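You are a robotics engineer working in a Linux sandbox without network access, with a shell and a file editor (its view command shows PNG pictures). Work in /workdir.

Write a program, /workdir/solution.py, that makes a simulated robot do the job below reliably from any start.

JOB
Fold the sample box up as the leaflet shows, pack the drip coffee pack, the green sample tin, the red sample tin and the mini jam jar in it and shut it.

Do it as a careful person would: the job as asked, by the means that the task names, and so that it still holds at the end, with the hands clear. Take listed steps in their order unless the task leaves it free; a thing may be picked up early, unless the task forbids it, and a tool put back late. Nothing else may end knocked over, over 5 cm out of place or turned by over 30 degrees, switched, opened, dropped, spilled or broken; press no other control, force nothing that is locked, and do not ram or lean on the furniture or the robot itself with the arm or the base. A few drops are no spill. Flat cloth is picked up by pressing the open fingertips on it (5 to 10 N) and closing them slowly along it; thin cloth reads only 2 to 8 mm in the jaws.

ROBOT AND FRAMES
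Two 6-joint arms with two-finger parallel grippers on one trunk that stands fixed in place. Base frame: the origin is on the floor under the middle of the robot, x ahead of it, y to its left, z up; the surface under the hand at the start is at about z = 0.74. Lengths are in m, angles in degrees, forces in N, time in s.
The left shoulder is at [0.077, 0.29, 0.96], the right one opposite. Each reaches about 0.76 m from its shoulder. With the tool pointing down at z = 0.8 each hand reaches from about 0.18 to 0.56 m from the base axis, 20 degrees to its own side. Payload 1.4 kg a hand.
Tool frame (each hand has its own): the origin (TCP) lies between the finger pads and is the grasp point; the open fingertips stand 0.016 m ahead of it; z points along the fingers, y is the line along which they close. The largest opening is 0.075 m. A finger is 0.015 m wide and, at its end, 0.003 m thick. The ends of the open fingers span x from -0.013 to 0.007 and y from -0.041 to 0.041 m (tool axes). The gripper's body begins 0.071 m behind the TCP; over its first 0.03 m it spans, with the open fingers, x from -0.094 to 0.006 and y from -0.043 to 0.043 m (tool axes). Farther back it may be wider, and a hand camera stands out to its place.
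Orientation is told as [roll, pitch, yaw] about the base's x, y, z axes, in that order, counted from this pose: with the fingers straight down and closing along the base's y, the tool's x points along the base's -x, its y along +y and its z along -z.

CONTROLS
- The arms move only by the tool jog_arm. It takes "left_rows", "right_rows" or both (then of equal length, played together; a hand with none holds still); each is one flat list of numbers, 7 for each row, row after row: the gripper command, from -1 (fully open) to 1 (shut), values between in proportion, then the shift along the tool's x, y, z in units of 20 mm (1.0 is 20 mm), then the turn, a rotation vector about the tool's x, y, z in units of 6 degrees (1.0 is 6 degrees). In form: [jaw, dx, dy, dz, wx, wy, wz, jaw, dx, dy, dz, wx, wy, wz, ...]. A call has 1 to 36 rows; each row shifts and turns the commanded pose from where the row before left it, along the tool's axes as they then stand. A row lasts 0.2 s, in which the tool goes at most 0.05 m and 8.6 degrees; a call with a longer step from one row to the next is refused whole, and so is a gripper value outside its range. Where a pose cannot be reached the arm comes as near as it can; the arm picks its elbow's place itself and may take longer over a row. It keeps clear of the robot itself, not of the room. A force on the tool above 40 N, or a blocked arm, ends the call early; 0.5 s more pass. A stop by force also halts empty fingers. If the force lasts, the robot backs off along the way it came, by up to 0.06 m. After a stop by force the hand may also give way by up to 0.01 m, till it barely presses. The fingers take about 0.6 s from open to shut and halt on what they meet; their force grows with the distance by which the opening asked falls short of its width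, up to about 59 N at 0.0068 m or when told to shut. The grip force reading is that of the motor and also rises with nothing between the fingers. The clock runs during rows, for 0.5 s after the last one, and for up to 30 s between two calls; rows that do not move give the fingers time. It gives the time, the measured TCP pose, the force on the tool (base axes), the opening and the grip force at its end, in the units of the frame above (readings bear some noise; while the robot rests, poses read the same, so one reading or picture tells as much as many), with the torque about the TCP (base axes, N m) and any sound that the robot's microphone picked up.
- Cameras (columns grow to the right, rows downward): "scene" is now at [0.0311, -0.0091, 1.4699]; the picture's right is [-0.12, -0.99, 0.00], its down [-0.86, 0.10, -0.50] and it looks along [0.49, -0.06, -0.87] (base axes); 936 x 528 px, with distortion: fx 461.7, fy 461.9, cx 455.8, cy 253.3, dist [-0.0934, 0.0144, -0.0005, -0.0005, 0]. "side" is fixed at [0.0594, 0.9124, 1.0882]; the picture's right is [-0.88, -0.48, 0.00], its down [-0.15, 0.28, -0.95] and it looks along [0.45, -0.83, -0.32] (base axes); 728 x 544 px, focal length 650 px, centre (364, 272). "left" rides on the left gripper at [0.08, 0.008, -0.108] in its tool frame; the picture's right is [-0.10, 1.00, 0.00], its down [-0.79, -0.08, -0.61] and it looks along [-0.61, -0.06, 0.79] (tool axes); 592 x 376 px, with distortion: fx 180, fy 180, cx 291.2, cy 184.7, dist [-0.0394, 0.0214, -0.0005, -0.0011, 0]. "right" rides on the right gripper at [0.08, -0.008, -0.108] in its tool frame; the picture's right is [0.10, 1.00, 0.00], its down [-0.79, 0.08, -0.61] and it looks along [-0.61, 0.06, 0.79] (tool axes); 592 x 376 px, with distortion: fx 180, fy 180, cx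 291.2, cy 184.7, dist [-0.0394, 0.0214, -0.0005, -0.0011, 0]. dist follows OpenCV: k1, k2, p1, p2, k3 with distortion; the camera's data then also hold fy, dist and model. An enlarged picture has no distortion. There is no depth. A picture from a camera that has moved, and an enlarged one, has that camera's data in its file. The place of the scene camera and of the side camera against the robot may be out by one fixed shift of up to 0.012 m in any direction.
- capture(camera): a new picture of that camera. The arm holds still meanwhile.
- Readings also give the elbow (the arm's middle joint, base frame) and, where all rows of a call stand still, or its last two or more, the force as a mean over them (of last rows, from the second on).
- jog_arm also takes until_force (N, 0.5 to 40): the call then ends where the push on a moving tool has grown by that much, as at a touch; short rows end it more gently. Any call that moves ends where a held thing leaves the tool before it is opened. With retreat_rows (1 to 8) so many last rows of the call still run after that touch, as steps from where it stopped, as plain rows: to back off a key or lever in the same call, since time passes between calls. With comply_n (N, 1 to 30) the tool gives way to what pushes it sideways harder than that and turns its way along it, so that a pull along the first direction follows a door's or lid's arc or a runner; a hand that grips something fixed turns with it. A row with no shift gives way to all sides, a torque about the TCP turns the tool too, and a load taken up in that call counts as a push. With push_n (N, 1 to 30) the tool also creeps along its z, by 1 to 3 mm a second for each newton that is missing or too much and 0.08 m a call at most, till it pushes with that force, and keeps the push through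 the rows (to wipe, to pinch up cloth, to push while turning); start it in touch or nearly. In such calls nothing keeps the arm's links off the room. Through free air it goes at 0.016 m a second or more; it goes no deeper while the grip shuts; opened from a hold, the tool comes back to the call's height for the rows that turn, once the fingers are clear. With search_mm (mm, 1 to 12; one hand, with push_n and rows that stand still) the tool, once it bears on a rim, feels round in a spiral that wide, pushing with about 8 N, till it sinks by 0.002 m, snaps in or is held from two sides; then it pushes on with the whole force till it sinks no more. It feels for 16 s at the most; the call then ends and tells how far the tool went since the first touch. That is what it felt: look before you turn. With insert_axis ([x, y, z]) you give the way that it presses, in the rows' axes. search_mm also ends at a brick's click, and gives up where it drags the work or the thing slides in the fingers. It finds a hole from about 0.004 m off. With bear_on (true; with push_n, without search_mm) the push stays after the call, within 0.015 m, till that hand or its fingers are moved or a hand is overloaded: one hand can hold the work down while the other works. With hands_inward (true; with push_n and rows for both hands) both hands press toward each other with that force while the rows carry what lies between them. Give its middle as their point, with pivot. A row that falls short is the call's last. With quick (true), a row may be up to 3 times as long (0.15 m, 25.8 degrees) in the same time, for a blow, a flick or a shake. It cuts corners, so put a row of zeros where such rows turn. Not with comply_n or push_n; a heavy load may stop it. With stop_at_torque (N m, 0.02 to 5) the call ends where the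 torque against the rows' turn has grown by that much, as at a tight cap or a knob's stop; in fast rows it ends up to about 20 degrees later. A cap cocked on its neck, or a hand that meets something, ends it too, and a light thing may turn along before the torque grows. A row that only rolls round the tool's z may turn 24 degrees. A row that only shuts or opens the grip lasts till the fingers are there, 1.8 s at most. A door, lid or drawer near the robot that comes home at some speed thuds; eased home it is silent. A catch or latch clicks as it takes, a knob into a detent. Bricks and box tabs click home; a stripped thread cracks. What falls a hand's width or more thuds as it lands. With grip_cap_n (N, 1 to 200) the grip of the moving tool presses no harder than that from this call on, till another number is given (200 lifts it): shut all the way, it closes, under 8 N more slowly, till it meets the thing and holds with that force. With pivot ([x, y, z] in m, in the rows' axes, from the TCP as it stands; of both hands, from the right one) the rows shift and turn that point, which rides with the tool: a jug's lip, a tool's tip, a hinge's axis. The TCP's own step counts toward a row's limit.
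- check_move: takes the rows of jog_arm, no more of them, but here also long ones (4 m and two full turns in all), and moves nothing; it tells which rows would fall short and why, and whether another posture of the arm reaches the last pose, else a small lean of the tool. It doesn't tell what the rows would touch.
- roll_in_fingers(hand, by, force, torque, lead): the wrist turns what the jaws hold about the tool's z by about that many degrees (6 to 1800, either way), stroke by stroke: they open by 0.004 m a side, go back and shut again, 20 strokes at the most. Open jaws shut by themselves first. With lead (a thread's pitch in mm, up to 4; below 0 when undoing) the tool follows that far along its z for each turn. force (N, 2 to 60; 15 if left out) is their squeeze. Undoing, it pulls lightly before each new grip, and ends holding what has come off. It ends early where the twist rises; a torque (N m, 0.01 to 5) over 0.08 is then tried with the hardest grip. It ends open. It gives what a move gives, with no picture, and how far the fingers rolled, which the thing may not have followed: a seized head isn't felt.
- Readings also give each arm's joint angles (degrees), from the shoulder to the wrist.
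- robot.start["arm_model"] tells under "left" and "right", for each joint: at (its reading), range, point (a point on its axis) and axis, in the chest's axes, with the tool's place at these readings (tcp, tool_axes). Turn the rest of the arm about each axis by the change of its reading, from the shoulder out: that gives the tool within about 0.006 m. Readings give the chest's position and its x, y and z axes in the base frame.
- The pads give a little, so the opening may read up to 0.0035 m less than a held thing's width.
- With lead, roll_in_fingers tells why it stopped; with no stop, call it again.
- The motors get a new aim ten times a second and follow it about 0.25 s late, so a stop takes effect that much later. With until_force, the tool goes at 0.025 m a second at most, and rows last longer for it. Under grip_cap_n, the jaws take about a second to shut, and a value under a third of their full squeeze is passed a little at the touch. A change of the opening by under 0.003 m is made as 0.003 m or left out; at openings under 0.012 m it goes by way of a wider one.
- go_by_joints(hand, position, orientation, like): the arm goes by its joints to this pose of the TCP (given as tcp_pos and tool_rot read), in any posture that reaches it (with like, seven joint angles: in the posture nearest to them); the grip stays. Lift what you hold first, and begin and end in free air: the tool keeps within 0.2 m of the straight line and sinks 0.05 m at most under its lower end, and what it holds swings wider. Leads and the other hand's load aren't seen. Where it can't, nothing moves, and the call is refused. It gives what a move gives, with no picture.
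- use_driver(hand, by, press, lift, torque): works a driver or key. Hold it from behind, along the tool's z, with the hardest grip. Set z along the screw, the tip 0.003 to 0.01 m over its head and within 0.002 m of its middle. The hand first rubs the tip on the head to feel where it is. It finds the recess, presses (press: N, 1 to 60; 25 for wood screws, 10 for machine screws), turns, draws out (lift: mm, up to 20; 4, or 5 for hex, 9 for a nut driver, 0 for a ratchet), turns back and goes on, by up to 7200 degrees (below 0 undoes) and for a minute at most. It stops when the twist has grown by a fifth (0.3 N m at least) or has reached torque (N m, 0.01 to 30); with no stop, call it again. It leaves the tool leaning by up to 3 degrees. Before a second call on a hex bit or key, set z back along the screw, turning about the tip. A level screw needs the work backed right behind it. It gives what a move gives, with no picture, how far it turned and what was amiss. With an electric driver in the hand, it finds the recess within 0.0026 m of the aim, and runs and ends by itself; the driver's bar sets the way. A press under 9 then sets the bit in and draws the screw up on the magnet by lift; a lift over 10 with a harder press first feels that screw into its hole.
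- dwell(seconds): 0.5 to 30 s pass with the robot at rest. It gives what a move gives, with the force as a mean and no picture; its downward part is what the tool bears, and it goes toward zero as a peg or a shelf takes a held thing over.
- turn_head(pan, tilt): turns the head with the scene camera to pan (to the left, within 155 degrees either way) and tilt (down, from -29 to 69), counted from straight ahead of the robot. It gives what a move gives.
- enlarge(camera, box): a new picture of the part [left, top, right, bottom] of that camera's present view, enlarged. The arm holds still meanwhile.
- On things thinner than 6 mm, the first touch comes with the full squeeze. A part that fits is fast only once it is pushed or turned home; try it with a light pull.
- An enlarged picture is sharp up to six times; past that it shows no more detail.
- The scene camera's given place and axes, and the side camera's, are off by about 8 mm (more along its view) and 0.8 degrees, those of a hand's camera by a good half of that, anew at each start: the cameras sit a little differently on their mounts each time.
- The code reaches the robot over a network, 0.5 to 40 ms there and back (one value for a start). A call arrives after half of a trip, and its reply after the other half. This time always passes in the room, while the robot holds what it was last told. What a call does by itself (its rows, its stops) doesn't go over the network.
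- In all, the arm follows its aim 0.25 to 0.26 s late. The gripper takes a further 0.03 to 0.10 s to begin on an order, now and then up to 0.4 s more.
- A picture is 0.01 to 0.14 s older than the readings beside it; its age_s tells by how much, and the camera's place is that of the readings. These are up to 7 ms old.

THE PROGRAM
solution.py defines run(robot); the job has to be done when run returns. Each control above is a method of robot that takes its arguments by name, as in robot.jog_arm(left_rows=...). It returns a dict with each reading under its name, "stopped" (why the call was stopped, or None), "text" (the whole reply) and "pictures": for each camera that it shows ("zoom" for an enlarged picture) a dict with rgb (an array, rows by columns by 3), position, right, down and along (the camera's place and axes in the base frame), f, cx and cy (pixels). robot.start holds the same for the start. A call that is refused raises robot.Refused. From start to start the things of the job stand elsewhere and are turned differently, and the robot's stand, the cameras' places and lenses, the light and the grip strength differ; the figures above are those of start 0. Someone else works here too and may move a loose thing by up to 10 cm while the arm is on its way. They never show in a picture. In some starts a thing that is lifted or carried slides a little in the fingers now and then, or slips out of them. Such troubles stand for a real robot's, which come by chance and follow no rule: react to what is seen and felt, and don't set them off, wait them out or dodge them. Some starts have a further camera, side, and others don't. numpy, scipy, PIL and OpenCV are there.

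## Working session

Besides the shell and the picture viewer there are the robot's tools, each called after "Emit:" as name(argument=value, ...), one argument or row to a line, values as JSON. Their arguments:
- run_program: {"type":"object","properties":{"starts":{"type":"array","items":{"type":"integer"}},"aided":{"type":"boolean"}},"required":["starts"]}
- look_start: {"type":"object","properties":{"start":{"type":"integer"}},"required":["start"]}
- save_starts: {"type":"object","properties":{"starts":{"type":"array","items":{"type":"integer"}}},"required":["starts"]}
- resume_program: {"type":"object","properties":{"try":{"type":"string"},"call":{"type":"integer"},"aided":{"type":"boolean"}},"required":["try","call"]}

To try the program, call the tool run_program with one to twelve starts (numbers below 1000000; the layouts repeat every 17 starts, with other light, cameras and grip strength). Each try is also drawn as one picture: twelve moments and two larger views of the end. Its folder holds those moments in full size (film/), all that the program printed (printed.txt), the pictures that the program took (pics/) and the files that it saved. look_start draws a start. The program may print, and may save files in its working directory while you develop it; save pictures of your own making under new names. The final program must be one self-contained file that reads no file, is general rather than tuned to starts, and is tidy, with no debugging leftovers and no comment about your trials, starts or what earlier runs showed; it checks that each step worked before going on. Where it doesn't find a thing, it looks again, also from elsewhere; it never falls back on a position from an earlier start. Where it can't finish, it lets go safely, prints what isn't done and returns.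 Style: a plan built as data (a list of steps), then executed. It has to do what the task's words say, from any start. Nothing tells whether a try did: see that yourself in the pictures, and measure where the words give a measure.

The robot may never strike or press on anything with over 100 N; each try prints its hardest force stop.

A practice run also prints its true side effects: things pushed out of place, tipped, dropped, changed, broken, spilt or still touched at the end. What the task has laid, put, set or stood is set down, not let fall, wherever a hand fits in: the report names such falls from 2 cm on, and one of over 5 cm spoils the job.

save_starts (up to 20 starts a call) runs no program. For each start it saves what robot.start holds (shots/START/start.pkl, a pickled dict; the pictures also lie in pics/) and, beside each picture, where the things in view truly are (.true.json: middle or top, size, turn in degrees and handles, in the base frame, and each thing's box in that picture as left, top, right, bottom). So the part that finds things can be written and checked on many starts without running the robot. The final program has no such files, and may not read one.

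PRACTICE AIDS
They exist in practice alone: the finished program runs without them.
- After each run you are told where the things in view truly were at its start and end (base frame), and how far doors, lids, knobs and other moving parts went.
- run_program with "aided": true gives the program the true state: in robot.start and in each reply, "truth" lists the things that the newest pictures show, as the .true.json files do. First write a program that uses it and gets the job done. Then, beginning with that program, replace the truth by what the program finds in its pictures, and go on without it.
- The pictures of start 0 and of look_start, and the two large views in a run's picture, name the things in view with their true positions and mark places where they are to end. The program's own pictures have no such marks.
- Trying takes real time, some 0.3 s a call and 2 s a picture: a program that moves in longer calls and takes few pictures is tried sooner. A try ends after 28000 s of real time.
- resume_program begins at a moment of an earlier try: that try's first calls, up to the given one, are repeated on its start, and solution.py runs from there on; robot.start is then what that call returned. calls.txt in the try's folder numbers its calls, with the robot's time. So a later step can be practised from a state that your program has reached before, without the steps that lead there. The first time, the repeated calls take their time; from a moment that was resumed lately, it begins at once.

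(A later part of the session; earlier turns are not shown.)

```bash
cd /workdir; cat src/g_front.py src/z_plan.py dev/tail.py dev/logs.sh dev/dry.py
```

```text
# ---------------------------------------------------------------------- the front wall

class FrontWall:
    """Aims for the right hand on the front wall, which stands at `wall` degrees with the
    inner wall bent from it by `bend`; `reach` is measured along the inner wall."""

    def __init__(self, box):
        self.plane = Plane(box, "front wall", -0.04)

    @staticmethod
    def spot(wall, bend, reach, gap=0.003):
        """A place on the inner wall's outer face."""
        top = wall + np.clip(bend - 18, bend / 2, 90)
        return 0.0504 * ray(wall) + 0.0066 * ray(top) + reach * ray(wall + bend) - gap * ray(wall + bend + 90)

    def lifting(self, wall, bend, reach, tilt, push, width, gap=0.003):
        """The inner finger alone pushes the inner wall."""
        plane = self.plane
        return Aim(plane.at(*self.spot(wall, bend, reach, gap)), plane.axes(-tilt, -28), width, -plane.outer,
                   plane.way(*push * ray(wall + bend + 90)))

    def rolling(self, wall, bend, reach, prop, push, moment, lean):
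        """The inner finger pushes the inner wall while the outer one props the front wall."""
        plane, inner = self.plane, self.spot(wall, bend, reach, 0.002)
        outer = prop * ray(wall) - 0.004 * ray(wall + 90)
        force, apart = push * ray(wall + bend + 90), outer - inner
        support = max(0, moment - inner[0] * force[1] + inner[1] * force[0]) / prop * ray(wall + 90)
        return Aim(plane.at(*outer), plane.axes(np.degrees(np.arctan2(apart[1], apart[0])), lean), np.hypot(*apart),
                   plane.outer, plane.way(*force + support), np.cross(plane.way(*-apart), plane.way(*force)))

    def astride(self, height, width, tilt=2, press=0, **more):
        """The fingers stand on both sides of the double wall."""
        plane = self.plane
        return Aim(plane.at(0.003, height), plane.axes(-tilt, -15), width, plane.outer, -press * Z, **more)


def roll_front_wall(job):
    """Raise the front wall with the inner wall still open, then roll that over the ears."""
    hand, front = job.right, FrontWall(job.box)
    wall, bend = job.box.angle["front wall"], job.box.angle["wall top"] + job.box.angle["inner wall"]
    near = front.lifting(wall, bend, 0.04, 48, 0, 0, gap=0.012)
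    hand.travel(near.but(tip=near.tip + front.plane.way(0.025, 0.015)))
    hand.insist(near.but(tip=near.tip + front.plane.way(0.01, 0)))
    hand.settle(0.003)
    hand.trim = np.zeros(6)
    hand.insist(near, step=0.01)
    lifts = [(10, 52, 0.038, 48, 3, 0), (22, 54, 0.039, 48, 3.8, 0.015), (35, 58, 0.04, 48, 4, 0.04), (46, 62, 0.041, 54, 4, 0.045)]
    offset = hand.follow([front.lifting(*row) for row in lifts if row[0] > min(wall, 45)], tolerance=0.005)
    rises = [(57, 60, 0.041, 0.043, 3.2, 0.24, -28), (67, 55, 0.042, 0.043, 2.5, 0.24, -28), (75, 54, 0.042, 0.042, 2.2, 0.24, -28)]
    offset = hand.follow([front.rolling(*row) for row in rises], offset, 0.003, 0.02, tries=2, grip=200)
    rolls = [(75, 72, 0.042, 0.04, 4.5, 0.2, -25), (75, 88, 0.037, 0.04, 7, 0.17, -20), (75, 100, 0.029, 0.042, 10, 0.17, -15),
             (77, 115, 0.025, 0.04, 12, 0.17, -15)]
    hand.follow([front.rolling(*row) for row in rolls], offset, 0.004, 0.012, tries=1)
    hand.follow([front.astride(0.03, 0.03, 4, 10), front.astride(0.012, 0.033, 0, 10)], NONE, 0.005, 0.008, tries=2)
    return front.plane.of(hand.tip())[1] < 0.035


def latch_front_wall(job):
    """Pinch the inner wall upright and stroke it down till its tabs click; tells whether they did."""
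    hand, front, heard = job.right, FrontWall(job.box), job.link.clicks
    for tilt, grip in ((-2, 20), (-4, 25), (3, 25), (-8, 30), (0, 35), (-2, 20)):
        hand.follow([front.astride(0.012, 0.03, tilt, 6, rows=2)], NONE, 0.005, 0.008, tries=2)
        hand.insist(front.astride(0.012, 0.01, tilt, squeeze=OPEN, rows=4), rest=5, grip=grip)
        if hand.width < 0.0135 and job.link.clicks < heard + 2:
            hand.insist(front.astride(0.012, 0.02, tilt, rows=2), front.astride(0.027, 0.02, tilt, rows=2))
            hand.insist(front.astride(0.027, 0.01, tilt, squeeze=OPEN, rows=4), rest=8, grip=5)
            hand.insist(front.astride(0.02, 0.01, tilt, 18, squeeze=OPEN, rows=4), rest=2)
        if job.link.clicks >= heard + 2:
            return True
    return False


def close_front_wall(job):
    def before(box):
        return FrontWall(box).lifting(0, 0, 0.07, 48, 0, 0.04).raised(0.08)

    hold_base(job)
    for attempt in range(4):
        job.watch(job.right, before, {"front wall": (0, 70 if attempt else 1), "wall top": (20, 100)})
        latched = roll_front_wall(job) and latch_front_wall(job)
        hand = job.right
        hand.insist(hand.here(), hand.here(width=hand.width + 0.02, rows=3), hand.here(width=0.04).raised(0.08))
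        job.box.angle["inner wall"] = 15
        if latched:
            job.box.angle.update({"front wall": 90, "wall top": 80, "inner wall": 100, "right wall": 89, "left wall": 89,
                                  "right front ear": 90, "left front ear": 90})
            job.left.let_go()
            job.park(job.right)
            return
    raise Trouble("the front wall's tabs do not click home")


# --------------------------------------------------------------------------- the plan

PLAN = [
    ("find the flat box", find_blank),
    ("calibrate the left arm", partial(calibrate, side="left")),
    ("calibrate the right arm", partial(calibrate, side="right")),
    ("find the samples", find_samples),
    ("clear the work place", clear_work_place),
    ("lay the blank out", partial(move_box, pose=first_pose)),
    ("fold the right wall up", partial(fold, name="right wall", goal=72, top=138)),
    ("set the box straight", partial(move_box, pose=folding_pose)),
    ("fold the left wall up", partial(fold, name="left wall", goal=72, top=138, lean=-15)),
    ("fold the back ears in", fold_back_ears),
    ("fold the front ears in", fold_front_ears),
    ("crease the wall top", partial(fold, name="wall top", goal=26, top=78, along=-0.01, lean=-11, last_roll=31, dwell=0)),
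    ("close the front wall", close_front_wall),
]


# ============ dev harness ============
import pickle, glob, time, traceback, os, copy
np.set_printoptions(precision=1, suppress=True, linewidth=220)
_log = open('log.txt', 'w'); _views = []; _truth = {}; _J = [None]; _t0 = time.time()
SH = {'left side': 'left wall', 'right side': 'right wall', 'lid flap': 'flap', 'left lid wing': 'left wing', 'right lid wing': 'right wing'}
AB = {'left wall': 'L', 'right wall': 'R', 'left front ear': 'LFe', 'right front ear': 'RFe', 'left back ear': 'LBe', 'right back ear': 'RBe', 'front wall': 'F', 'wall top': 'T', 'inner wall': 'I', 'back wall': 'B', 'lid': 'Lid', 'flap': 'Fl', 'left wing': 'LW', 'right wing': 'RW'}
def log(*a): print(f"{_J[0].link.state['time_s']:.0f}" if _J[0] else '', *a, file=_log, flush=True)
def _note(r):
    for t in r.get('truth', []):
        n = t['name'].replace('sample box ', ''); n = SH.get(n, n)
        if n == 'sample tin':
            old = [k for k in _truth if k.startswith('tin')]
            n = min(old, key=lambda k: np.linalg.norm(np.subtract(_truth[k]['centre'], t['centre']))) if old else 'tin0'
            if old and len(old) < 2 and np.linalg.norm(np.subtract(_truth[n]['centre'], t['centre'])) > 0.04: n = 'tin1'
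        _truth[n] = t
def true_box():
    if 'sample box' not in _truth: return None
    t = _truth['sample box']; b = Box(t['centre'], t['yaw'])
    for k in NAMES[1:]: b.angle[k] = _truth.get(k, {}).get('now', 0.)
    return b
def st(*names):
    b = true_box()
    if b is None: return ''
    return f"[{b.centre[0]:.3f} {b.centre[1]:.3f} y{b.yaw:.0f} t{_truth['sample box']['tilt']} " + ' '.join(f'{v}={b.angle[k]:.0f}' for k, v in AB.items() if v in names or k in names or (not names and abs(b.angle[k]) > 1.5)) + ']'
TRACE = {}; _calls = [0]; _last = ['']
def _call(self, control, _f=Link.call, **kw):
    try: r = _f(self, control, **kw)
    except self.robot.Refused as e: log('   !! refused', control, str(e)[:140]); raise
    _note(r); _calls[0] += 1
    odd = [str(v) for k, v in r.items() if ('reach' in k or k == 'stopped') and v] + [l for l in r['text'].split('\n') if l.startswith('heard')]
    msg = ' '.join(odd).split(' (the readings')[0].split('; ')[0].replace('the force on the tool passed its limit at', 'force')[:100]
    if odd and not ('would meet' in msg and _last[0] == 'meet'): log('   !!', msg, [f.name for f in traceback.extract_stack() if f.name not in ('move', 'insist', '_call', 'follow')][-1])
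    for key, (names, ax) in TRACE.items():
        if key in str(_step[0]) and control == 'jog_arm':
            J = _J[0]; h = J.left if 'left_rows' in kw else J.right; fn = [f.name for f in traceback.extract_stack() if f.name not in ('move', 'insist', '_call', 'follow', 'settle')][-1]
            if fn in ('travel', 'rise', 'hold_down', 'let_go'): continue
            tip = lambda f: (J.box.of(h.tip(f))[ax] * 1000).round().astype(int)
            log('    ', fn[:6], tip(1), tip(-1), f'w{h.width * 1000:.0f} g{r[h.name + "_grasp_force"]:.0f}', st(*names.split()).split(' t')[-1][:-1])
    _last[0] = 'meet' if 'would meet' in msg else ''
    return r
Link.call = _call
def _picture(self, camera):
    r = self.robot.capture(camera=camera); _note(r); p = r['pictures'][camera]; _calls[0] += 1; J = _J[0]
    rec = dict(camera=camera, pic={**p, 'rgb': cv2.imencode('.jpg', np.asarray(p['rgb'], np.uint8), [1, 97, cv2.IMWRITE_JPEG_SAMPLING_FACTOR, cv2.IMWRITE_JPEG_SAMPLING_FACTOR_444])[1]}, truth=dict(_truth), fresh=[t['name'] for t in r.get('truth', [])], job=_snap(J, 'room'), step=_step[0])
    with open('views.pkl', 'ab') as f: pickle.dump(rec, f)
    return p
Link.picture = _picture
def _plain(o):
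    if isinstance(o, (list, tuple)): return type(o)(_plain(v) for v in o)
    if isinstance(o, dict): return {k: _plain(v) for k, v in o.items()}
    if type(o).__name__ in ('Hand', 'Arm', 'Box', 'Aim', 'Sample', 'Room'): return {'__class__': type(o).__name__, **{k: _plain(v) for k, v in vars(o).items() if k not in ('link', 'tint')}}
    return copy.deepcopy(o)
def _live(o, link):
    if isinstance(o, (list, tuple)): return type(o)(_live(v, link) for v in o)
    if isinstance(o, dict) and '__class__' in o:
        x = object.__new__(globals()[o['__class__']]); vars(x).update({k: _live(v, link) for k, v in o.items() if k != '__class__'})
        if o['__class__'] == 'Hand': x.link = link
        if o['__class__'] == 'Sample': y = [s for s in samples() if s.name == x.name][0]; vars(y).update({k: v for k, v in vars(x).items() if k not in ('slot', 'grip', 'size', 'neck')}); return y
        return x
    if isinstance(o, dict): return {k: _live(v, link) for k, v in o.items()}
    return o
def _snap(J, *skip):
    d = _plain({k: v for k, v in vars(J).items() if k not in ('link', 'hands') + skip})
    return d, {k: v for k, v in J.link.state.items() if k not in ('pictures', 'truth')}
def _restore(snap, robot):
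    J = object.__new__(Job); J.link = Link(robot); J.link.state = {**snap[1], **robot.start}
    vars(J).update(_live(snap[0], J.link)); J.hands = [J.left, J.right]; return J
_step = [0]
def dev_run(robot, stop=99, extra=None):
    first = 0
    if robot.start['time_s'] > 0:
        best = None
        for f in sorted(glob.glob('/workdir/runs/*/steps.pkl'))[::-1][:40]:
            if os.path.getsize(f) < 10: continue
            for s in pickle.load(open(f, 'rb')):
                d = abs(s['job'][1]['time_s'] - robot.start['time_s'])
                if d < 2.5 and all(np.allclose(s['job'][1][h + '_tcp_pos'], robot.start[h + '_tcp_pos'], atol=4e-3) for h in HANDS) and (best is None or d < best[0] - 1e-6): best = d, f, s
        s = best[2]; J = _J[0] = _restore(s['job'], robot); _truth.update(s['truth']); _calls[0] = s['call']
        first = [p[0] for p in PLAN].index(s['name']) if s['name'] in [p[0] for p in PLAN] else s['step']; log('resumed', best[1], s['name'], round(best[0], 2))
    else: J = _J[0] = Job(robot)
    _note(robot.start); steps = []
    for i in range(first, len(PLAN) + 1):
        name = PLAN[i][0] if i < len(PLAN) else 'end'; _step[0] = name
        steps.append(dict(step=i, name=name, job=_snap(J), truth=dict(_truth), call=_calls[0])); pickle.dump(steps, open('steps.pkl', 'wb'))
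        log(f'== {i} {name} (call {_calls[0]}, real {time.time() - _t0:.0f})', st())
        if i == len(PLAN) or i >= stop: break
        try: PLAN[i][1](J)
        except Exception as e:
            log('FAILED', repr(e), [(f.name, f.lineno) for f in traceback.extract_tb(e.__traceback__)][1:], st()); return
    if extra: extra(J)
def _cal(self, views, _f=Hand.calibrate):
    e = _f(self, views)
    if len(views) > 6 or e.max() > 0.004: log('cal', self.name, len(views), self.arm.offsets, self.arm.shift * 1000, self.mount[:3] * 1000, np.degrees(self.mount[3:]), e * 1000)
    return e
Hand.calibrate = _cal
def _fit(view, box, unsure, _f=fit_box):
    with open('views.pkl', 'ab') as f: pickle.dump(dict(fit=len(view), box=_plain(box), unsure=unsure, truth=dict(_truth), step=_step[0]), f)
    t = time.process_time(); b = _f(view, box, unsure); T = true_box()
    if b is None: log('  fit FAILED', st()); return b
    s = f'  fit {(b.centre - box.centre)[:2] * 1000} {b.yaw - box.yaw:.0f}'
    if T: s += f' err {(b.centre - T.centre)[:2] * 1000} {b.yaw - T.yaw:.1f} ' + ' '.join(f'{AB[k]}={b.angle[k]:.0f}/{T.angle[k]:.0f}' for k in NAMES[1:] if k in unsure or abs(b.angle[k] - T.angle[k]) > 6)
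    else: s += ' ' + ' '.join(f'{AB[k]}={b.angle[k]:.0f}' for k in unsure)
    log(s, f'({time.process_time() - t:.1f}s)'); return b
fit_box = _fit
def true_sample(s):
    c = [t for k, t in _truth.items() if s.name.split()[-1] in k and 'centre' in t]
    return min(c, key=lambda t: np.linalg.norm(t['centre'][:2] - s.place[:2])) if c else None
def _fs(view, s, reach, twirl=9, _f=fit_sample):
    p = s.place; c = _f(view, s, reach, twirl); t = true_sample(s)
    if c < 0.9 or (t and np.linalg.norm(s.place[:2] - t['centre'][:2]) > 0.02) or (t and t['tilt']) or not t: log(f'  {s.name} {c:.2f} {s.place[:2] * 1000} moved {(s.place - p)[:2] * 1000}', f"err {(s.place[:2] - t['centre'][:2]) * 1000} z{t['centre'][2]} t{t['tilt']}" if t else '')
    return c
fit_sample = _fs
def _holds(hand, s, _f=holds):
    ok = _f(hand, s)
    if not ok: log('  not held', hand.width)
    return ok
holds = _holds
# logs of the newest batch
n=$(ls /workdir/runs | tail -1 | cut -d_ -f1); for d in /workdir/runs/${n}_*; do echo "#### $(basename $d)"; cat $d/log.txt | grep -v "${2:-zzzz}" | cut -c1-${1:-150}; done
# dry run: kinematics only, pictures faked; catches exceptions, unreachable aims and deck conflicts
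import sys,glob,pickle,traceback
for f in sorted(glob.glob('/workdir/src/*.py')): exec(compile(open(f).read(),f,'exec'))
exec(open('/workdir/dev/vt.py').read().split("np.set_print")[0].split('\n')[0]); exec('def things'+open('/workdir/dev/vt.py').read().split('def things')[1].split('exec(')[0])
np.set_printoptions(precision=3,suppress=True,linewidth=200)
class R:
    Refused=KeyboardInterrupt
    def __init__(s,i):
        s.start=pickle.load(open(f'/workdir/shots/{i}/start.pkl','rb')); s.s={k:v for k,v in s.start.items() if k!='pictures'}; s.arm={h:Arm(s.start,h) for h in HANDS}; s.t=0
        s.c={h:(np.array(s.s[h+'_tcp_pos']),tool(*s.s[h+'_tool_rot'])) for h in HANDS}
    def put(s,h,p,A,q=None):
        H=getattr(J,h); q,e=s.arm[h].inverse(p,A,H.joints if q is None else q); s.c[h]=p,A
        x,_,z=(p+BULK@A.T).T; where=[f.name for f in traceback.extract_stack()][2:-4]
        if e>0.003 or ((x<0.175)&(z<0.865)).any(): print('  !',h,where,'miss %.3f'%e,'x %.3f'%x.min(),q.round())
        s.s[h+'_joint angles']=np.insert(q,2,0); s.s[h+'_tcp_pos']=p; s.s[h+'_tool_rot']=angles_of(A)
    def out(s): return {**s.s,'stopped':None,'text':'heard: click','time_s':s.t}
    def jog_arm(s,grip_cap_n=None,**k):
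        for h in HANDS:
            if h+'_rows' not in k: continue
            p,A=s.c[h]; rows=np.reshape(k[h+'_rows'],(-1,7)); s.t+=0.5+0.2*len(rows)
            for r in rows: p=p+A@r[1:4]*0.02; A=A@twist(np.radians(r[4:]*6))
            s.put(h,p,A); H=getattr(J,h); s.s[h+'_opening']=H.aim.width
            q=H.solve(H.aim.raised(0))[0]; s.s[h+'_joint angles']=np.insert(q,2,0)
        return s.out()
    def go_by_joints(s,hand,position,orientation,like): s.t+=2.5; s.put(hand,np.array(position),tool(*orientation),np.array(like)[JOINTS]); return s.out()
    def dwell(s,seconds): s.t+=seconds; return s.out()
    def turn_head(s,**k): return s.out()
class V: pass
Job.look=lambda s,h:V(); Job.overview=lambda s:V()
def fit_box(view,box,unsure,reach=0):
    b=box.copy()
    for n in unsure: b.angle[n]=min(b.angle[n]+(30 if seen.get(n) else 0),unsure[n][1],100) if b.angle[n]>=unsure[n][0] else np.mean(unsure[n]); seen[n]=1
    return b
fit_sample=lambda *a:1; spot_sample=lambda *a:True
import os; os.chdir('/tmp'); exec(open('/workdir/dev/tail.py').read()); np.set_printoptions(precision=3)
for i in map(int,sys.argv[1:]):
    rb=R(i); J=_J[0]=Job(rb); _note({'truth':things(i)}); T=things(i); tb=[t for t in T if t['name']=='sample box'][0]; J.box=Box(tb['centre'],tb['yaw']); seen={}; J.pan=8
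    v=View(rb.start['pictures']['scene']).classify(); J.room=Room(v); J.room.from_rim=J.room.from_rim*0+0.1
    for s in J.samples:
        t=[t for t in T if t['name'].split()[-1]==s.name.split()[-1]][-1 if 'red' in s.name else 0]; s.place=np.r_[t['centre'][:2],TABLE]; s.yaw=t['yaw']
    for name,f in PLAN[3:]:
        try: f(J)
        except Trouble as e: print('  trouble',name,e,[f.name for f in traceback.extract_tb(e.__traceback__)][1:])
        if name in ('lay the blank out','set the box straight'): print(i,J.box.centre[:2],round(J.box.yaw),*[s.place[:2] for s in J.samples])
    print('  t=%.0f'%rb.t)
```

```bash
cd /workdir; cat src/b_sight.py src/b_things.py
```

```text
# --------------------------------------------------------------------------- pictures

class View:
    """A picture, its camera, and colour measures that are taken against the table's."""

    def __init__(self, picture, table=None):
        self.rgb = cv2.GaussianBlur(np.asarray(picture["rgb"], np.float32), (0, 0), 0.7)
        self.eye = np.array(picture["position"], float)
        self.axes = Rotation.from_matrix(np.c_[picture["right"], picture["down"], picture["along"]]).as_matrix()
        self.focal = np.array([picture["f"], picture.get("fy", picture["f"])])
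        self.middle = np.array([picture["cx"], picture["cy"]]) - 0.5
        self.dist = picture.get("dist", np.zeros(5))
        self.size = np.array(self.rgb.shape[1::-1])
        self.free = np.ones(self.rgb.shape[:2], np.uint8)
        self.table = table
        self.sway = (0.001, 0.4)    # how far the camera may be from its pose, m and degrees

    def project(self, points):
        """Pixel places of points; those behind the camera fall far outside."""
        local = (np.asarray(points) - self.eye) @ self.axes
        depth = np.maximum(local[..., 2], 0.2 * np.linalg.norm(local, axis=-1))
        x, y = local[..., 0] / depth, local[..., 1] / depth
        k1, k2, p1, p2, k3 = self.dist
        r = x * x + y * y
        gain = 1 + r * (k1 + r * (k2 + r * k3))
        flat = np.stack([x * gain + 2 * p1 * x * y + p2 * (r + 2 * x * x),
                         y * gain + p1 * (r + 2 * y * y) + 2 * p2 * x * y], -1)
        return np.where((local[..., 2] < depth)[..., None], -9e3, flat * self.focal + self.middle)

    @staticmethod
    def read(image, pixels, order=1):
        return map_coordinates(image, [pixels[..., 1], pixels[..., 0]], order=order, cval=0)

    def hide(self, points, margin=7):
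        """Leave out the part of the picture that the hull of these points covers."""
        pixels = self.project(points)
        pixels = pixels[pixels[:, 0] > -9e3].round().astype(np.int32)
        if len(pixels):
            cv2.fillConvexPoly(self.free, cv2.convexHull(pixels), 0)
            cv2.polylines(self.free, [cv2.convexHull(pixels)], True, 0, 2 * margin)

    def classify(self):
        """Tell card, bare table, and ground (table or floor) apart."""
        if self.table is None:
            self.table = self.table_colour()
        self.colour = self.rgb / self.table.astype(np.float32)
        red, green, blue = np.moveaxis(self.colour, -1, 0)
        self.light = self.colour.mean(-1) + 0.02
        self.warm = np.minimum(red - blue, 2.6 * (red - green))
        hue = (red - blue) / self.light
        self.card = ((hue > 0.42) & (red - green > 0.17 * self.light) & (green > 1.08 * blue)
                     & (green > 0.5 * red) & (self.free > 0)).astype(np.uint8)
        self.bare = ((np.abs(hue) < 0.17) & (np.abs(red + blue - 2 * green) < 0.2 * self.light)
                     & (self.light > 0.5) & (self.light < 1.42) & (self.free > 0)).astype(np.uint8)
        floor = (np.abs(red - green) < 0.12 * self.light) & (self.light > 0.3) & (self.light < 1.42)
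        self.ground = (self.bare | floor & (self.free > 0)).astype(np.uint8)
        return self

    def table_colour(self):
        """The commonest bluish grey on the table top before the robot."""
        pixels = self.project(table_grid((0.28, 0.55), (-0.35, 0.55), 0.006)).reshape(-1, 2)
        pixels = pixels[self.read(self.free, pixels, 0) > 0].round().astype(int)
        colours = self.rgb[pixels[:, 1], pixels[:, 0]] + 1
        tones = np.log(np.c_[colours[:, 0] / colours[:, 2], colours.mean(1) ** 0.25])
        usable = (tones[:, 0] < 0.12) & (colours.mean(1) > 0.45 * np.percentile(colours.mean(1), 80))
        colours, tones = colours[usable], tones[usable]
        if len(colours) < 50:
            raise Trouble("the table is not in view")
        near = np.abs(tones[::max(1, len(tones) // 300), None] - tones).max(-1) < 0.04
        return np.median(colours[near[near.sum(1).argmax()]], 0)

    def from_above(self, image, grid):
        pixels = self.project(grid).astype(np.float32)
        return cv2.remap(image, pixels[..., 0], pixels[..., 1], cv2.INTER_LINEAR)

    def on_plane(self, points, height=TABLE):
        """Where points appear on a level plane."""
        return self.eye + (points - self.eye) * ((height - self.eye[2]) / (points[..., 2:] - self.eye[2]))

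    def nudge(self, shift, spin):
        self.eye = self.eye + shift
        self.axes = twist(spin) @ self.axes


def table_grid(xs, ys, step, height=TABLE):
    return np.stack(np.meshgrid(np.arange(*xs, step), np.arange(*ys, step), [height], indexing="ij"), -1)[:, :, 0]


class Edges:
    """The edges of the box model that a view should show, and the picture across them."""

    def __init__(self, view, box, ignore=()):
        self.view, self.frames = view, box.frames()
        keep = ~np.isin(RIM[0], [NAMES.index(n) for n in ignore])
        index, place, normal = (a[keep] for a in RIM)
        axes, shift = self.frames[0][index], self.frames[1][index]
        place = np.einsum("nij,nj->ni", axes, place) + shift
        normal = np.einsum("nij,nj->ni", axes, normal)
        sight = unit(view.eye - place)
        face = axes[:, :, 2] * np.sign(dot(axes[:, :, 2], sight))[:, None]
        tangent = np.cross(face, normal)
        away = unit(np.cross(tangent, sight))
        away *= np.sign(dot(away, normal))[:, None]
        before, _ = first_hit(self.frames, view.eye, place - 0.003 * normal + HALF * face, index)
        behind, other = first_hit(self.frames, view.eye, place + 0.004 * away, index)
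        level = np.abs(dot(self.frames[0][other, :, 2], face)) > 0.95
        place = place + HALF * face * (dot(normal, sight) < 0)[:, None]
        pixel = view.project(place)
        along = view.project(place + 0.001 * tangent) - pixel
        across = unit(along)[:, ::-1] * [1, -1]
        across *= np.sign(dot(across, view.project(place + 0.001 * away) - pixel))[:, None]
        keep = ((before > 0) & (behind > -0.008) & ~(level & (behind < 0.012))
                & (view.read(view.free, pixel + 4 * across, 0) > 0) & (view.read(view.free, pixel - 4 * across, 0) > 0))
        self.index, self.place, self.pixel, self.across = index[keep], place[keep], pixel[keep], across[keep]
        self.outer = np.isinf(behind[keep])
        self.weight = np.clip(np.linalg.norm(along[keep], axis=1) / 0.7, 0.05, 1)

    def strength(self, reach):
        """How much the picture looks like each edge, at half-pixel offsets across it."""
        view = self.view
        offsets = np.arange(-reach - 3, reach + 3.1, 0.5)
        line = self.pixel[:, None] + offsets[:, None] * self.across[:, None]
        side = 1.8 * self.across[:, None, ::-1] * [1, -1]
        warm = sum(view.read(view.warm, line + k * side) for k in (-1, 0, 1)) / 3
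        card, ground = view.read(view.card, line, 0), view.read(view.ground, line, 0)
        inner, outer = warm[:, 3:-9], warm[:, 9:-3]
        contrast = (inner - outer) / (np.maximum(np.maximum(inner, outer), 0) + 0.12)
        to_ground = contrast * (card[:, :-12] | card[:, 3:-9] | card[:, 5:-7]) * ground[:, 12:]
        to_card = 1.6 * np.abs(contrast) * card[:, :-12] * card[:, 12:]
        known = (card | ground)[:, [len(offsets) // 2 - 6, len(offsets) // 2 + 6]].all(1)
        return offsets[6:-6], np.where(self.outer[:, None], to_ground, to_card), known

    def match(self, reach):
        """Offset in pixels of the likeliest edge for each point, and whether there is one."""
        offsets, strength, known = self.strength(reach)
        best = np.clip((strength * (1 - 0.4 * (offsets / (reach + 1)) ** 2)).argmax(1), 1, len(offsets) - 2)
        low, peak, high = (strength[np.arange(len(best)), best + k] for k in (-1, 0, 1))
        fine = np.clip((low - high) / (2 * np.minimum(low - 2 * peak + high, -1e-6)), -1, 1)
        return offsets[best] + 0.5 * fine, peak > 0.2, known

    def gradient(self):
        """Change of each edge's offset with the place of its point."""
        return np.stack([dot(self.view.project(self.place + 1e-4 * d) - self.pixel, self.across)
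                         for d in np.eye(3)], 1) / 1e-4


def agreement(view, box, ignore=()):
    """A score for how well the model explains the view; it counts edge points."""
    edges = Edges(view, box, ignore)
    _, strength, known = edges.strength(1.5)
    score = (edges.weight * known) @ (np.minimum(strength.max(1) / 0.4, 1) - 0.45)
    keep = ~np.isin(FACES[0], [NAMES.index(n) for n in ignore])
    index, place = (a[keep] for a in FACES)
    place = np.einsum("nij,nj->ni", edges.frames[0][index], place) + edges.frames[1][index]
    return score - 0.7 * view.read(view.ground, view.project(place), 0).sum()


def refine(views, box, reaches, slide=0.03, bend=None, ignore=()):
    """Fit the box's place, the cameras' poses and the creases named in `bend` to the edges.

    `slide`, each view's `sway` and the values of `bend` tell how uncertain they are; `reaches`
    are the distances (mm) over which edges are sought, round by round.  Returns for each
    view the share of the expected edges that were found, and their number."""
    bend = bend or {}
    sways = [[view.sway[0]] * 3 + [np.radians(view.sway[1])] * 3 for view in views]
    spread = np.r_[slide, slide, 8 * slide, np.radians(list(bend.values())), np.ravel(sways)]
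    total = np.zeros(len(spread))
    for reach in reaches:
        blocks = []
        for k, view in enumerate(views):
            edges = Edges(view, box, ignore)
            pixels = max(2, round(0.001 * reach * view.focal[0] / np.linalg.norm(box.centre - view.eye)))
            offset, found, known = edges.match(pixels)
            grad = edges.gradient()
            columns = [grad[:, :2], np.cross(edges.place - box.centre, grad)[:, 2:]]
            for name in bend:
                axes, shift = (f[NAMES.index(name)] for f in edges.frames)
                lever = edges.place - axes @ PANELS[name].hinge - shift
                moved = np.isin(edges.index, [NAMES.index(n) for n in carried_by(name)])
                columns.append((moved * (np.cross(lever, grad) @ axes @ PANELS[name].axis))[:, None])
            own = -np.c_[grad, np.cross(edges.place - view.eye, grad)]
            columns += [own * (i == k) for i in range(len(views))]
            blocks.append((np.hstack(columns) * spread, offset, found * edges.weight * np.where(edges.outer, 0.3, 0.06),
                           np.full(len(offset), pixels), edges.outer & known, edges.outer & found, np.full(len(offset), k)))
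        jacobian, offset, trust, pixels, known, found, source = (np.concatenate(part) for part in zip(*blocks))
        step = np.zeros(len(spread))
        for share in np.geomspace(1, 1 / 6, 6):
            weight = trust / (1 + ((offset - jacobian @ step) / np.maximum(0.7, share * pixels)) ** 2)
            step = np.linalg.solve(jacobian.T @ (weight[:, None] * jacobian) + np.eye(len(step)),
                                   jacobian.T @ (weight * offset) - total)
        found &= np.abs(offset - jacobian @ step) < 1.5
        total += step
        place, creases, cameras = np.split(step * spread, [3, 3 + len(bend)])
        box.centre[:2] += place[:2]
        box.yaw += np.degrees(place[2])
        for name, change in zip(bend, creases):
            box.angle[name] += np.degrees(change)
        for view, change in zip(views, cameras.reshape(-1, 6)):
            view.nudge(change[:3], change[3:])
    counts = np.bincount(source[found], minlength=len(views))
    return counts / np.maximum(np.bincount(source[known | found], minlength=len(views)), 1), counts


def search_box(view, box, yaws, reach=1.0, step=0.004):
    """Find the box by its silhouette, within `reach` of where it was thought to be."""
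    grid = table_grid((-0.1, 0.95), (-0.5, 0.95), step)
    evidence = view.from_above(view.card.astype(np.float32) - view.bare, grid)
    distance = np.linalg.norm((grid - box.centre)[..., :2], axis=-1)
    half = int(0.36 / step)
    best = (-np.inf,)
    for yaw in yaws:
        trial = Box(box.centre, yaw, box.angle)
        shape = np.zeros((2 * half + 1,) * 2, np.float32)
        for outline in trial.outlines():
            cells = (view.on_plane(outline) - box.centre)[:, 1::-1] / step + half
            cv2.fillConvexPoly(shape, (cells * 16).round().astype(np.int32), 1, shift=4)
        pattern = 1.6 * shape - 0.6 * cv2.dilate(shape, np.ones((9, 9)))
        score = cv2.filter2D(evidence, -1, pattern, borderType=cv2.BORDER_CONSTANT) / np.abs(pattern).sum()
        score -= 0.1 * distance + (distance > reach)
        cell = np.unravel_index(score.argmax(), score.shape)
        best = max(best, (score[cell], yaw, tuple(grid[cell])))
    box.yaw, box.centre[:2] = best[1], best[2][:2]


def fit_box(views, box, unsure):
    """The box as the views show it, or None.  `unsure` gives the range of each crease that may have moved."""
    loose = [n for name in unsure for n in carried_by(name)]
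    bend = {name: 8 if name in unsure else 3 for name in NAMES[1:] if name in unsure or box.angle[name] > 12}
    cameras, fits = [(view.eye, view.axes) for view in views], []
    for reach in (0, 0.05, 0.25):
        trial = box.copy()
        for view, camera in zip(views, cameras):
            view.eye, view.axes = camera
        if reach:
            search_box(views[0], trial, box.yaw + np.linspace(-1, 1, 21) * (10 + 140 * reach), reach)
        refine(views[:1], trial, (22, 14, 8), ignore=loose)
        refine(views, trial, (8, 5, 3), ignore=loose)
        for name in list(unsure) * min(2, len(unsure)):
            angles = np.arange(*unsure[name], 4.0)
            trials = [Box(trial.centre, trial.yaw, {**trial.angle, name: angle}) for angle in angles]
            trial.angle[name] = angles[np.argmax([sum(agreement(view, t) for view in views) for t in trials])]
        shares, counts = refine(views, trial, (6, 4, 2, 2), bend=bend)
        share = (counts.sum() / np.maximum(counts / np.maximum(shares, 0.01), 1).sum())
        if share > 0.7 and counts.sum() > 50:
            fits.append((share * counts.sum(), reach, trial))
            if share > 0.82:
                break
    return max(fits)[2] if fits else None


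# ------------------------------------------------------------ the samples and the table

@dataclass
class Sample:
    """A thing to be packed: what it looks like, how to hold it and where it goes."""
    name: str
    size: tuple         # length, width, height; round if the first two are equal
    tint: object        # tells its pixels from red, green and blue against the table's
    grip: float         # N
    slot: tuple         # x and y in the box, and the hand's yaw and lean there
    neck: float = 1.0   # width of its top against that of its foot
    place: np.ndarray = None
    yaw: float = 0.0

    @property
    def round(self):
        return self.size[0] == self.size[1]

    @property
    def radius(self):
        return self.size[0] / 2 if self.round else np.hypot(*self.size[:2]) / 2

    def solid(self, yaw):
        """Corners about the middle of its foot."""
        ring = ray(np.arange(0, 360, 10)).T if self.round else np.array([(1, 1), (-1, 1), (-1, -1), (1, -1)])
        ring = np.c_[ring * self.size[:2] / 2, np.zeros(len(ring))] @ turn(Z, yaw).T
        return np.r_[ring, ring + 0.65 * self.size[2] * Z, self.neck * ring + self.size[2] * Z]

    def gap(self, points):
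        """Level distance of points from its side."""
        local = ((points - self.place) @ turn(Z, self.yaw))[..., :2]
        if self.round:
            return np.linalg.norm(local, axis=-1) - self.radius
        return (np.abs(local) - np.array(self.size[:2]) / 2).max(-1)


def samples():
    """The samples in the order of packing."""
    tin = (0.052, 0.052, 0.029)
    return [Sample("green tin", tin, lambda r, g, b: (g > 1.25 * r) & (g > 1.25 * b), 15, (0.04, 0.033, 90, -20)),
            Sample("coffee pack", (0.076, 0.05, 0.028), lambda r, g, b: (b > 1.3 * r) & (b > 1.15 * g) & (r < 0.8),
                   8, (-0.034, 0.035, 0, -5)),
            Sample("red tin", tin, lambda r, g, b: (r > 2 * g) & (r > 1.7 * b) & (g < 1.5 * b), 15, (-0.036, -0.022, 90, -10)),
            Sample("jam jar", (0.043, 0.043, 0.034), lambda r, g, b: (r > 1.85 * b) & (g > 1.2 * b) & (g > 0.5 * r), 15, (0.036, -0.024, 90, -10), 0.9)]


def spot_sample(view, sample, room, step=0.003):
    """Find a sample by its colour anywhere on the table; tells whether it is there."""
    grid = table_grid((0.15, 0.75), (-0.55, 0.4), step, TABLE + sample.size[2])
    tinted = view.from_above(sample.tint(*np.moveaxis(view.colour, -1, 0)) * view.free.astype(np.float32), grid)

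    def mean(image, size):
        return cv2.blur(image, (int(size / step) | 1,) * 2)

    if sample.name == "jam jar":
        blue = view.from_above(view.colour[..., 2], grid)
        score = np.minimum(mean(blue, 0.024) / (mean(blue, 0.054) + 0.05) - 1, 12 * mean(tinted, 0.054))
    else:
        score = mean(tinted, 0.045) - np.maximum(0, 4 * mean(tinted, 0.16) - 1)
    score *= room.read(room.from_leaflet, view.on_plane(grid)) > 0
    cell = np.unravel_index(cv2.GaussianBlur(score, (0, 0), 1.5).argmax(), score.shape)
    if score[cell] < 0.3:
        return False
    sample.place = np.r_[grid[cell][:2], TABLE]
    return fit_sample(view, sample, 0.026, 90) > 0.7


def fit_sample(view, sample, reach, twirl=9):
    """Fit a sample's outline to the picture within `reach` of its place; returns the share of it that shows."""
    shade = np.log(view.colour + 0.12)
    measures = [0.6 * shade.mean(-1), shade[..., 0] - shade[..., 2], shade[..., 0] + shade[..., 2] - 2 * shade[..., 1]]

    def contrast(yaw, shifts, blur, full):
        corners = sample.solid(yaw) + sample.place
        order = cv2.convexHull(view.project(corners).astype(np.float32), returnPoints=False)[:, 0]
        loop = corners[np.r_[order, order[0]]]
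        run = np.r_[0, np.linalg.norm(np.diff(view.project(loop), axis=0), axis=1).cumsum()]
        points = np.stack([np.interp(np.linspace(0, run[-1], 48, False), run, c) for c in loop.T], 1)
        pixels = view.project(points + shifts[:, None])
        across = blur * unit(np.roll(pixels, 1, 1) - np.roll(pixels, -1, 1))[..., ::-1] * [1, -1]
        change = np.linalg.norm([view.read(m, pixels + across) - view.read(m, pixels - across) for m in measures], axis=0)
        seen = view.read(view.free, pixels + across, 0) * view.read(view.free, pixels - across, 0)
        return (full(change) * seen).sum(1) / np.maximum(seen.sum(1), 30)

    scale = view.focal[0] / np.linalg.norm(sample.place - view.eye)
    for span, step, turns, notch in ((reach, 0.002, twirl, 4.5), (0.002, 0.0005, 3, 1)):
        offsets = np.arange(-span, span + step / 2, step)
        shifts = np.stack(np.meshgrid(offsets, offsets, [0.0]), -1).reshape(-1, 3)
        yaws = [sample.yaw] if sample.round else sample.yaw + np.arange(-turns, turns + 0.1, notch)
        scores = np.array([contrast(yaw, shifts, max(1.5, step * scale), lambda c: np.tanh(c / 0.4)) for yaw in yaws])
        which, shift = np.unravel_index(scores.argmax(), scores.shape)
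        sample.place, sample.yaw = sample.place + shifts[shift], yaws[which]
    return contrast(sample.yaw, NONE[None], max(2, 0.002 * scale), lambda c: c > 0.14)[0]


class Room:
    """What a scene picture tells of the table: how far places lie from its rim and from the leaflet."""
    STEP, CORNER = 0.005, np.array([0.0, -0.7])

    def __init__(self, view):
        grid = table_grid((0.0, 1.0), (-0.7, 0.8), self.STEP)
        bare, light, card = (view.from_above(np.float32(m), grid) for m in (view.bare, view.light, view.card))
        ahead = (grid[..., 0] > 0.45) & (np.abs(grid[..., 1] - 0.15) < 0.45)
        leaflet = self.largest(cv2.morphologyEx(np.uint8((light > 1.3) & (card < 0.5) & ahead), cv2.MORPH_CLOSE, np.ones((2, 2))))
        top = self.largest(cv2.morphologyEx(np.uint8((bare > 0.5) & (light > 0.7)), cv2.MORPH_OPEN, np.ones((5, 5))))
        self.from_leaflet, self.from_rim = self.distances(1 - leaflet), self.distances(top)

    @staticmethod
    def largest(mask):
        """The filled hull of a mask's largest patch."""
        hull = np.zeros_like(mask)
        for patch in sorted(cv2.findContours(mask, cv2.RETR_EXTERNAL, cv2.CHAIN_APPROX_NONE)[0], key=cv2.contourArea)[-1:]:
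            cv2.fillConvexPoly(hull, cv2.convexHull(patch), 1)
        return hull

    def distances(self, mask):
        inside, outside = (cv2.distanceTransform(m, cv2.DIST_L2, 5) for m in (mask, 1 - mask))
        return self.STEP * (np.minimum(inside, 999) - outside)

    def read(self, distances, points):
        cells = (np.asarray(points)[..., :2] - self.CORNER) / self.STEP
        return map_coordinates(distances, np.moveaxis(cells, -1, 0), order=1, mode="nearest")
```

```bash
cd /workdir; for s in 1 3; do echo "### $s"; sed -n '/== 7/,$p' runs/097_start$s/log.txt | cut -c1-135 | head -90; done
```

```text
### 1
208 == 7 set the box straight (call 166, real 175) [0.400 0.172 y10 t0 R=79]
210   fit [-0.2 -1.4] 0 err [  1.4 -15.5] -0.7  (0.1s)
220   fit [1.9 1.2] 0 err [  1.4 -16. ] -0.2  (0.1s)
220 == 8 fold the left wall up (call 176, real 185) [0.404 0.159 y7 t0 R=79]
223   fit [-1.1 -0.1] 0 err [  0.2 -16.1] -0.1 L=-0/0 (0.3s)
232    !! stopped in row 10 (left hand): the held thing left the tool stroke
237   fit [-0.7  1.6] 0 err [  0.6 -14.5] -0.1 L=22/23 (0.3s)
250   fit [ 1.  -1.6] -0 err [  1.5 -16.1] -0.1 L=35/38 (0.3s)
261    !! stopped in row 7 (left hand): the held thing left the tool stroke
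272   fit [-0.7  7.4] 3 err [ -2.1 -13.7] -0.0 L=70/69 (0.3s)
291   fit [ 0.  -1.3] -0 err [ -1.1 -15. ] -0.1 L=81/81 (0.3s)
291 == 9 fold the back ears in (call 222, real 247) [0.405 0.164 y10 t0 L=81 R=78]
294   fit [0.3 2.5] 0 err [ -0.8 -12.5] -0.1  (0.1s)
301   fit [ 2.2 -2.1] -0 err [  1.4 -14.6] -0.1 RBe=-3/-1 (0.1s)
323   fit [-1.1 -1.3] -0 err [ -0.7 -15.9] -0.2 RBe=93/93 (0.3s)
326   fit [-1.1  1.6] -0 err [ -1.8 -14.3] -0.2 LBe=-1/-0 (0.1s)
348   fit [ 0.9 -0.1] 0 err [ -1.  -14.5] -0.2 LBe=94/94 (0.3s)
350 == 10 fold the front ears in (call 265, real 315) [0.405 0.164 y10 t0 L=80 R=78 LBe=94 RBe=93]
353   fit [0.5 0.7] -0 err [  0.5 -13.7] -0.3  (0.1s)
360   fit [1.4 1.6] 0 err [  1.9 -12.1] -0.2 RFe=-3/-1 (0.1s)
360 FAILED Trouble('the right hand cannot reach [0.533, 0.046, 0.754]') [('fold_front_ears', 1471), ('fold_ear', 1440), ('insist', 812)
### 3
160 == 7 set the box straight (call 130, real 141) [0.405 0.158 y39 t0 R=74]
161   fit [-0.  -0.9] -0 err [ 0.5 -0.7] -0.3  (0.1s)
172   fit [1.6 1.5] 1 err [ 0.6 -1.5] -0.4  (0.1s)
172 == 8 fold the left wall up (call 140, real 154) [0.411 0.163 y1 t0 R=74]
176   fit [-2.1  0.3] 0 err [-1.5 -1.2] -0.2 L=0/0 (0.3s)
188   fit [-3.8  0.5] -0 err [-2.4 -0.7] -0.4 L=16/16 (0.3s)
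198    !! stopped in row 10 (left hand): the held thing left the tool stroke
202   fit [2.7 0.4] 0 err [-1.7 -0.3] -0.2 L=29/30 (0.3s)
223   fit [-1.6 -1.8] 0 err [-3.3 -2.1] -0.1 L=77/78 (0.3s)
223 == 9 fold the back ears in (call 175, real 198) [0.410 0.163 y1 t0 L=78 R=74]
225   fit [-1.3  5.3] 0 err [-4.6  3.2] -0.1  (0.1s)
232   fit [ 3.3 -2.1] -0 err [-1.3  1.1] -0.2 RBe=-1/0 (0.1s)
254   fit [-0.9 -0.4] 0 err [-2.2  0.7] -0.1 RBe=96/95 (0.3s)
258   fit [-1.7  2.4] 0 err [-4.   3.1] -0.1 LBe=-2/-1 (0.1s)
279   fit [ 1.5 -1.5] -0 err [-2.5  1.6] -0.2 LBe=94/94 (0.3s)
282 == 10 fold the front ears in (call 217, real 261) [0.409 0.163 y1 t0 L=78 R=73 LBe=94 RBe=95]
285   fit [-0.   0.6] -0 err [-1.5  2.2] -0.3  (0.1s)
291   fit [0.3 0.5] 0 err [-1.2  2.6] -0.1 RFe=-2/0 (0.1s)
307   fit [0.3 0.4] -0 err [-0.9  3. ] -0.2 RFe=76/74 (0.3s)
311   fit [-3.4  0.6] 0 err [-4.3  3.6] -0.1 LFe=-2/-1 (0.1s)
327   fit [ 0.5 -0.8] 0 err [-3.8  2.8] -0.0 LFe=72/75 (0.3s)
331 == 11 crease the wall top (call 258, real 314) [0.409 0.163 y1 t0 L=75 R=74 LFe=75 RFe=74 LBe=94 RBe=95]
334   fit [ 1.7 -1.3] -0 err [-2.   1.5] -0.2 T=2/0 (0.3s)
347   fit [ 0.2 -1.1] 0 err [-1.8  1.4] -0.1 T=6/6 (0.3s)
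360   fit [ 0.2 -2. ] 0 err [-1.6  0.4] 0.0 T=9/10 (0.3s)
374   fit [-0.3 -1.4] -0 err [-1.9  1.1] -0.0 T=11/10 (0.3s)
386   fit [ 0.3 -1.8] 0 err [-1.6  1.2] -0.0 T=13/14 (0.3s)
398   fit [-0.2 -0.6] -0 err [-1.8  0.6] -0.0 T=15/15 (0.3s)
411   fit [ 0.3 -0.4] 0 err [-1.5  0.1] -0.0 T=18/18 (0.3s)
424   fit [-0.4  0.1] 0 err [-2.   0.3] -0.0 T=21/22 (0.3s)
436   fit [ 0.3 -0.7] -0 err [-1.7  0.6] -0.1 T=23/24 (0.3s)
449   fit [-0.5 -0. ] 0 err [-2.2  0.6] -0.0 T=26/27 (0.3s)
464   fit [-0.4  1.5] -0 err [-2.6  0.1] -0.2 T=27/30 (0.3s)
464 == 12 close the front wall (call 353, real 431) [0.409 0.158 y1 t0 L=75 R=74 LFe=75 RFe=74 LBe=93 RBe=95 T=30]
467   fit [0.6 2.3] -0 err [-2.   2.4] -0.3  (0.1s)
472   fit [-1.3 -0.7] 0 err [-3.3  3.6] -0.2 F=0/0 T=27/30 (0.4s)
475      roll_f [-184   15] [-191    7] w10 g0 0 L=75 R=74 LFe=75 RFe=74 F=0 T=30 I=-1
476      roll_f [-178   10] [-178   10] w0 g29 0 L=75 R=74 LFe=75 RFe=74 F=0 T=30 I=-1
477      roll_f [-149   48] [-149   48] w0 g29 0 L=75 R=74 LFe=75 RFe=74 F=12 T=52 I=4
478      roll_f [-151   48] [-151   48] w0 g29 0 L=75 R=74 LFe=75 RFe=74 F=12 T=52 I=4
479      roll_f [-144   59] [-154   48] w15 g0 0 L=75 R=74 LFe=75 RFe=74 F=15 T=58 I=6
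480      roll_f [-124   75] [-150   45] w40 g0 0 L=75 R=74 LFe=75 RFe=74 F=6 T=56 I=4
481      roll_f [-112   75] [-139   39] w45 g1 0 L=75 R=74 LFe=75 RFe=74 F=9 T=62 I=6
482      roll_f [-108   77] [-135   41] w45 g0 0 L=75 R=74 LFe=75 RFe=74 F=10 T=68 I=7
483      roll_f [-105   80] [-132   45] w45 g1 0 L=75 R=74 LFe=75 RFe=74 F=14 T=69 I=7
484      roll_f [-89  88] [-108   36] w55 g0 0 L=75 R=74 LFe=82 RFe=82 F=9 T=121 I=7
484      roll_f [-84  92] [-102   40] w55 g0 0 L=75 R=74 LFe=83 RFe=83 F=8 T=124 I=7
485      roll_f [-73  93] [-96  43] w55 g0 0 L=75 R=74 LFe=84 RFe=84 F=8 T=126 I=7
486      roll_f [-74  93] [-96  43] w55 g0 0 L=75 R=74 LFe=84 RFe=84 F=8 T=126 I=7
487      roll_f [-64  89] [-93  38] w58 g0 0 L=75 R=74 LFe=87 RFe=87 F=6 T=134 I=8
488      roll_f [-54  73] [-94  32] w58 g0 0 L=75 R=74 LFe=87 RFe=87 F=-0 T=140 I=7
490      roll_f [-63  51] [-106   25] w50 g0 0 L=75 R=74 LFe=85 RFe=85 F=-0 T=137 I=6
491      roll_f [-71  38] [-109   25] w40 g1 0 L=76 R=74 LFe=82 RFe=82 F=-0 T=133 I=5
492      roll_f [-75  33] [-109   26] w34 g2 0 L=75 R=74 LFe=81 RFe=81 F=-0 T=133 I=3
492      roll_f [-74  23] [-104   23] w30 g8 0 L=77 R=74 LFe=86 RFe=86 F=-0 T=140 I=4
493      roll_f [-72  20] [-102   21] w30 g7 0 L=82 R=74 LFe=89 RFe=89 F=-0 T=148 I=4
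494    !! row 1 (row 1: the arm would meet the other arm roll_front_wall
494      roll_f [-67  16] [-101   18] w33 g4 0 L=83 R=74 LFe=95 RFe=94 F=-0 T=153 I=6
495      roll_f [-67  15] [-100   17] w33 g4 0 L=84 R=74 LFe=95 RFe=95 F=-0 T=154 I=5
496      roll_f [-67  15] [-100   17] w33 g4 0 L=84 R=74 LFe=95 RFe=95 F=-0 T=155 I=5
497      roll_f [-67  15] [-101   17] w34 g5 0 L=84 R=74 LFe=96 RFe=95 F=-0 T=155 I=5
497      latch_ [-67  14] [-100   16] w33 g12 0 L=84 R=74 LFe=95 RFe=95 F=-0 T=156 I=4
498      latch_ [-67  14] [-100   16] w33 g12 0 L=84 R=74 LFe=95 RFe=95 F=-0 T=156 I=4
499      latch_ [-67  14] [-100   16] w33 g11 0 L=84 R=74 LFe=95 RFe=95 F=-0 T=156 I=4
500      latch_ [-67  14] [-100   16] w33 g12 0 L=84 R=74 LFe=95 RFe=95 F=-0 T=156 I=4
502      latch_ [-69  14] [-99  16] w30 g16 0 L=83 R=73 LFe=95 RFe=95 F=-0 T=157 I=2
503    !! row 1 (row 1: the arm would meet the other arm latch_front_wall
503      latch_ [-68  15] [-98  17] w30 g16 0 L=83 R=73 LFe=95 RFe=95 F=-0 T=157 I=2
503      latch_ [-68  15] [-98  17] w30 g15 0 L=83 R=73 LFe=95 RFe=95 F=-0 T=157 I=2
504      latch_ [-68  15] [-98  17] w30 g16 0 L=83 R=73 LFe=95 RFe=95 F=-0 T=157 I=2
505      latch_ [-68  15] [-98  17] w30 g15 0 L=83 R=73 LFe=95 RFe=95 F=-0 T=157 I=2
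506      latch_ [-68  14] [-97  16] w29 g23 0 L=82 R=73 LFe=95 RFe=95 F=-0 T=158 I=0
508      latch_ [-69  14] [-97  16] w28 g21 0 L=82 R=73 LFe=95 RFe=95 F=-0 T=158 I=-0
509      latch_ [-60  13] [-93  13] w33 g13 0 L=80 R=73 LFe=101 RFe=102 F=-1 T=156 I=14
510      latch_ [-59  13] [-92  13] w33 g12 0 L=80 R=73 LFe=102 RFe=102 F=-0 T=156 I=14
512      latch_ [-64  15] [-90  14] w26 g24 0 L=76 R=72 LFe=100 RFe=100 F=-1 T=157 I=12
514    !! row 2 (row 2: the arm would meet the other arm latch_front_wall
514      latch_ [-54  10] [-85  10] w31 g4 0 L=78 R=72 LFe=108 RFe=107 F=-0 T=155 I=23
514      latch_ [-54   9] [-85  10] w31 g3 0 L=78 R=72 LFe=108 RFe=107 F=-0 T=155 I=24
515      latch_ [-54   9] [-85  10] w31 g4 0 L=78 R=72 LFe=108 RFe=107 F=-0 T=155 I=24
516      latch_ [-54   9] [-85  10] w31 g4 0 L=78 R=72 LFe=108 RFe=74 F=-0 T=155 I=24
518      latch_ [-70   8] [-73   8] w3 g28 0 L=80 R=72 LFe=92 RFe=74 F=-0 T=136 I=46
520    !! row 3 (row 3: the arm would meet the other arm latch_front_wall
520      latch_ [-53   8] [-73   8] w20 g1 0 L=80 R=72 LFe=93 RFe=74 F=0 T=140 I=42
520      latch_ [-53   8] [-73   8] w20 g1 0 L=80 R=72 LFe=93 RFe=74 F=0 T=141 I=41
522      latch_ [-69   9] [-72   9] w3 g36 0 L=80 R=72 LFe=93 RFe=74 F=1 T=142 I=40
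523      latch_ [-69   8] [-72   9] w3 g9 0 L=80 R=72 LFe=94 RFe=74 F=1 T=142 I=40
524      latch_ [-66   8] [-71   9] w6 g9 0 L=81 R=72 LFe=97 RFe=74 F=1 T=142 I=39
525      latch_ [-65   8] [-72   9] w6 g9 0 L=81 R=72 LFe=97 RFe=74 F=1 T=142 I=39
526      latch_ [-45   1] [-76   2] w30 g2 0 L=79 R=72 LFe=94 RFe=74 F=0 T=142 I=39
```

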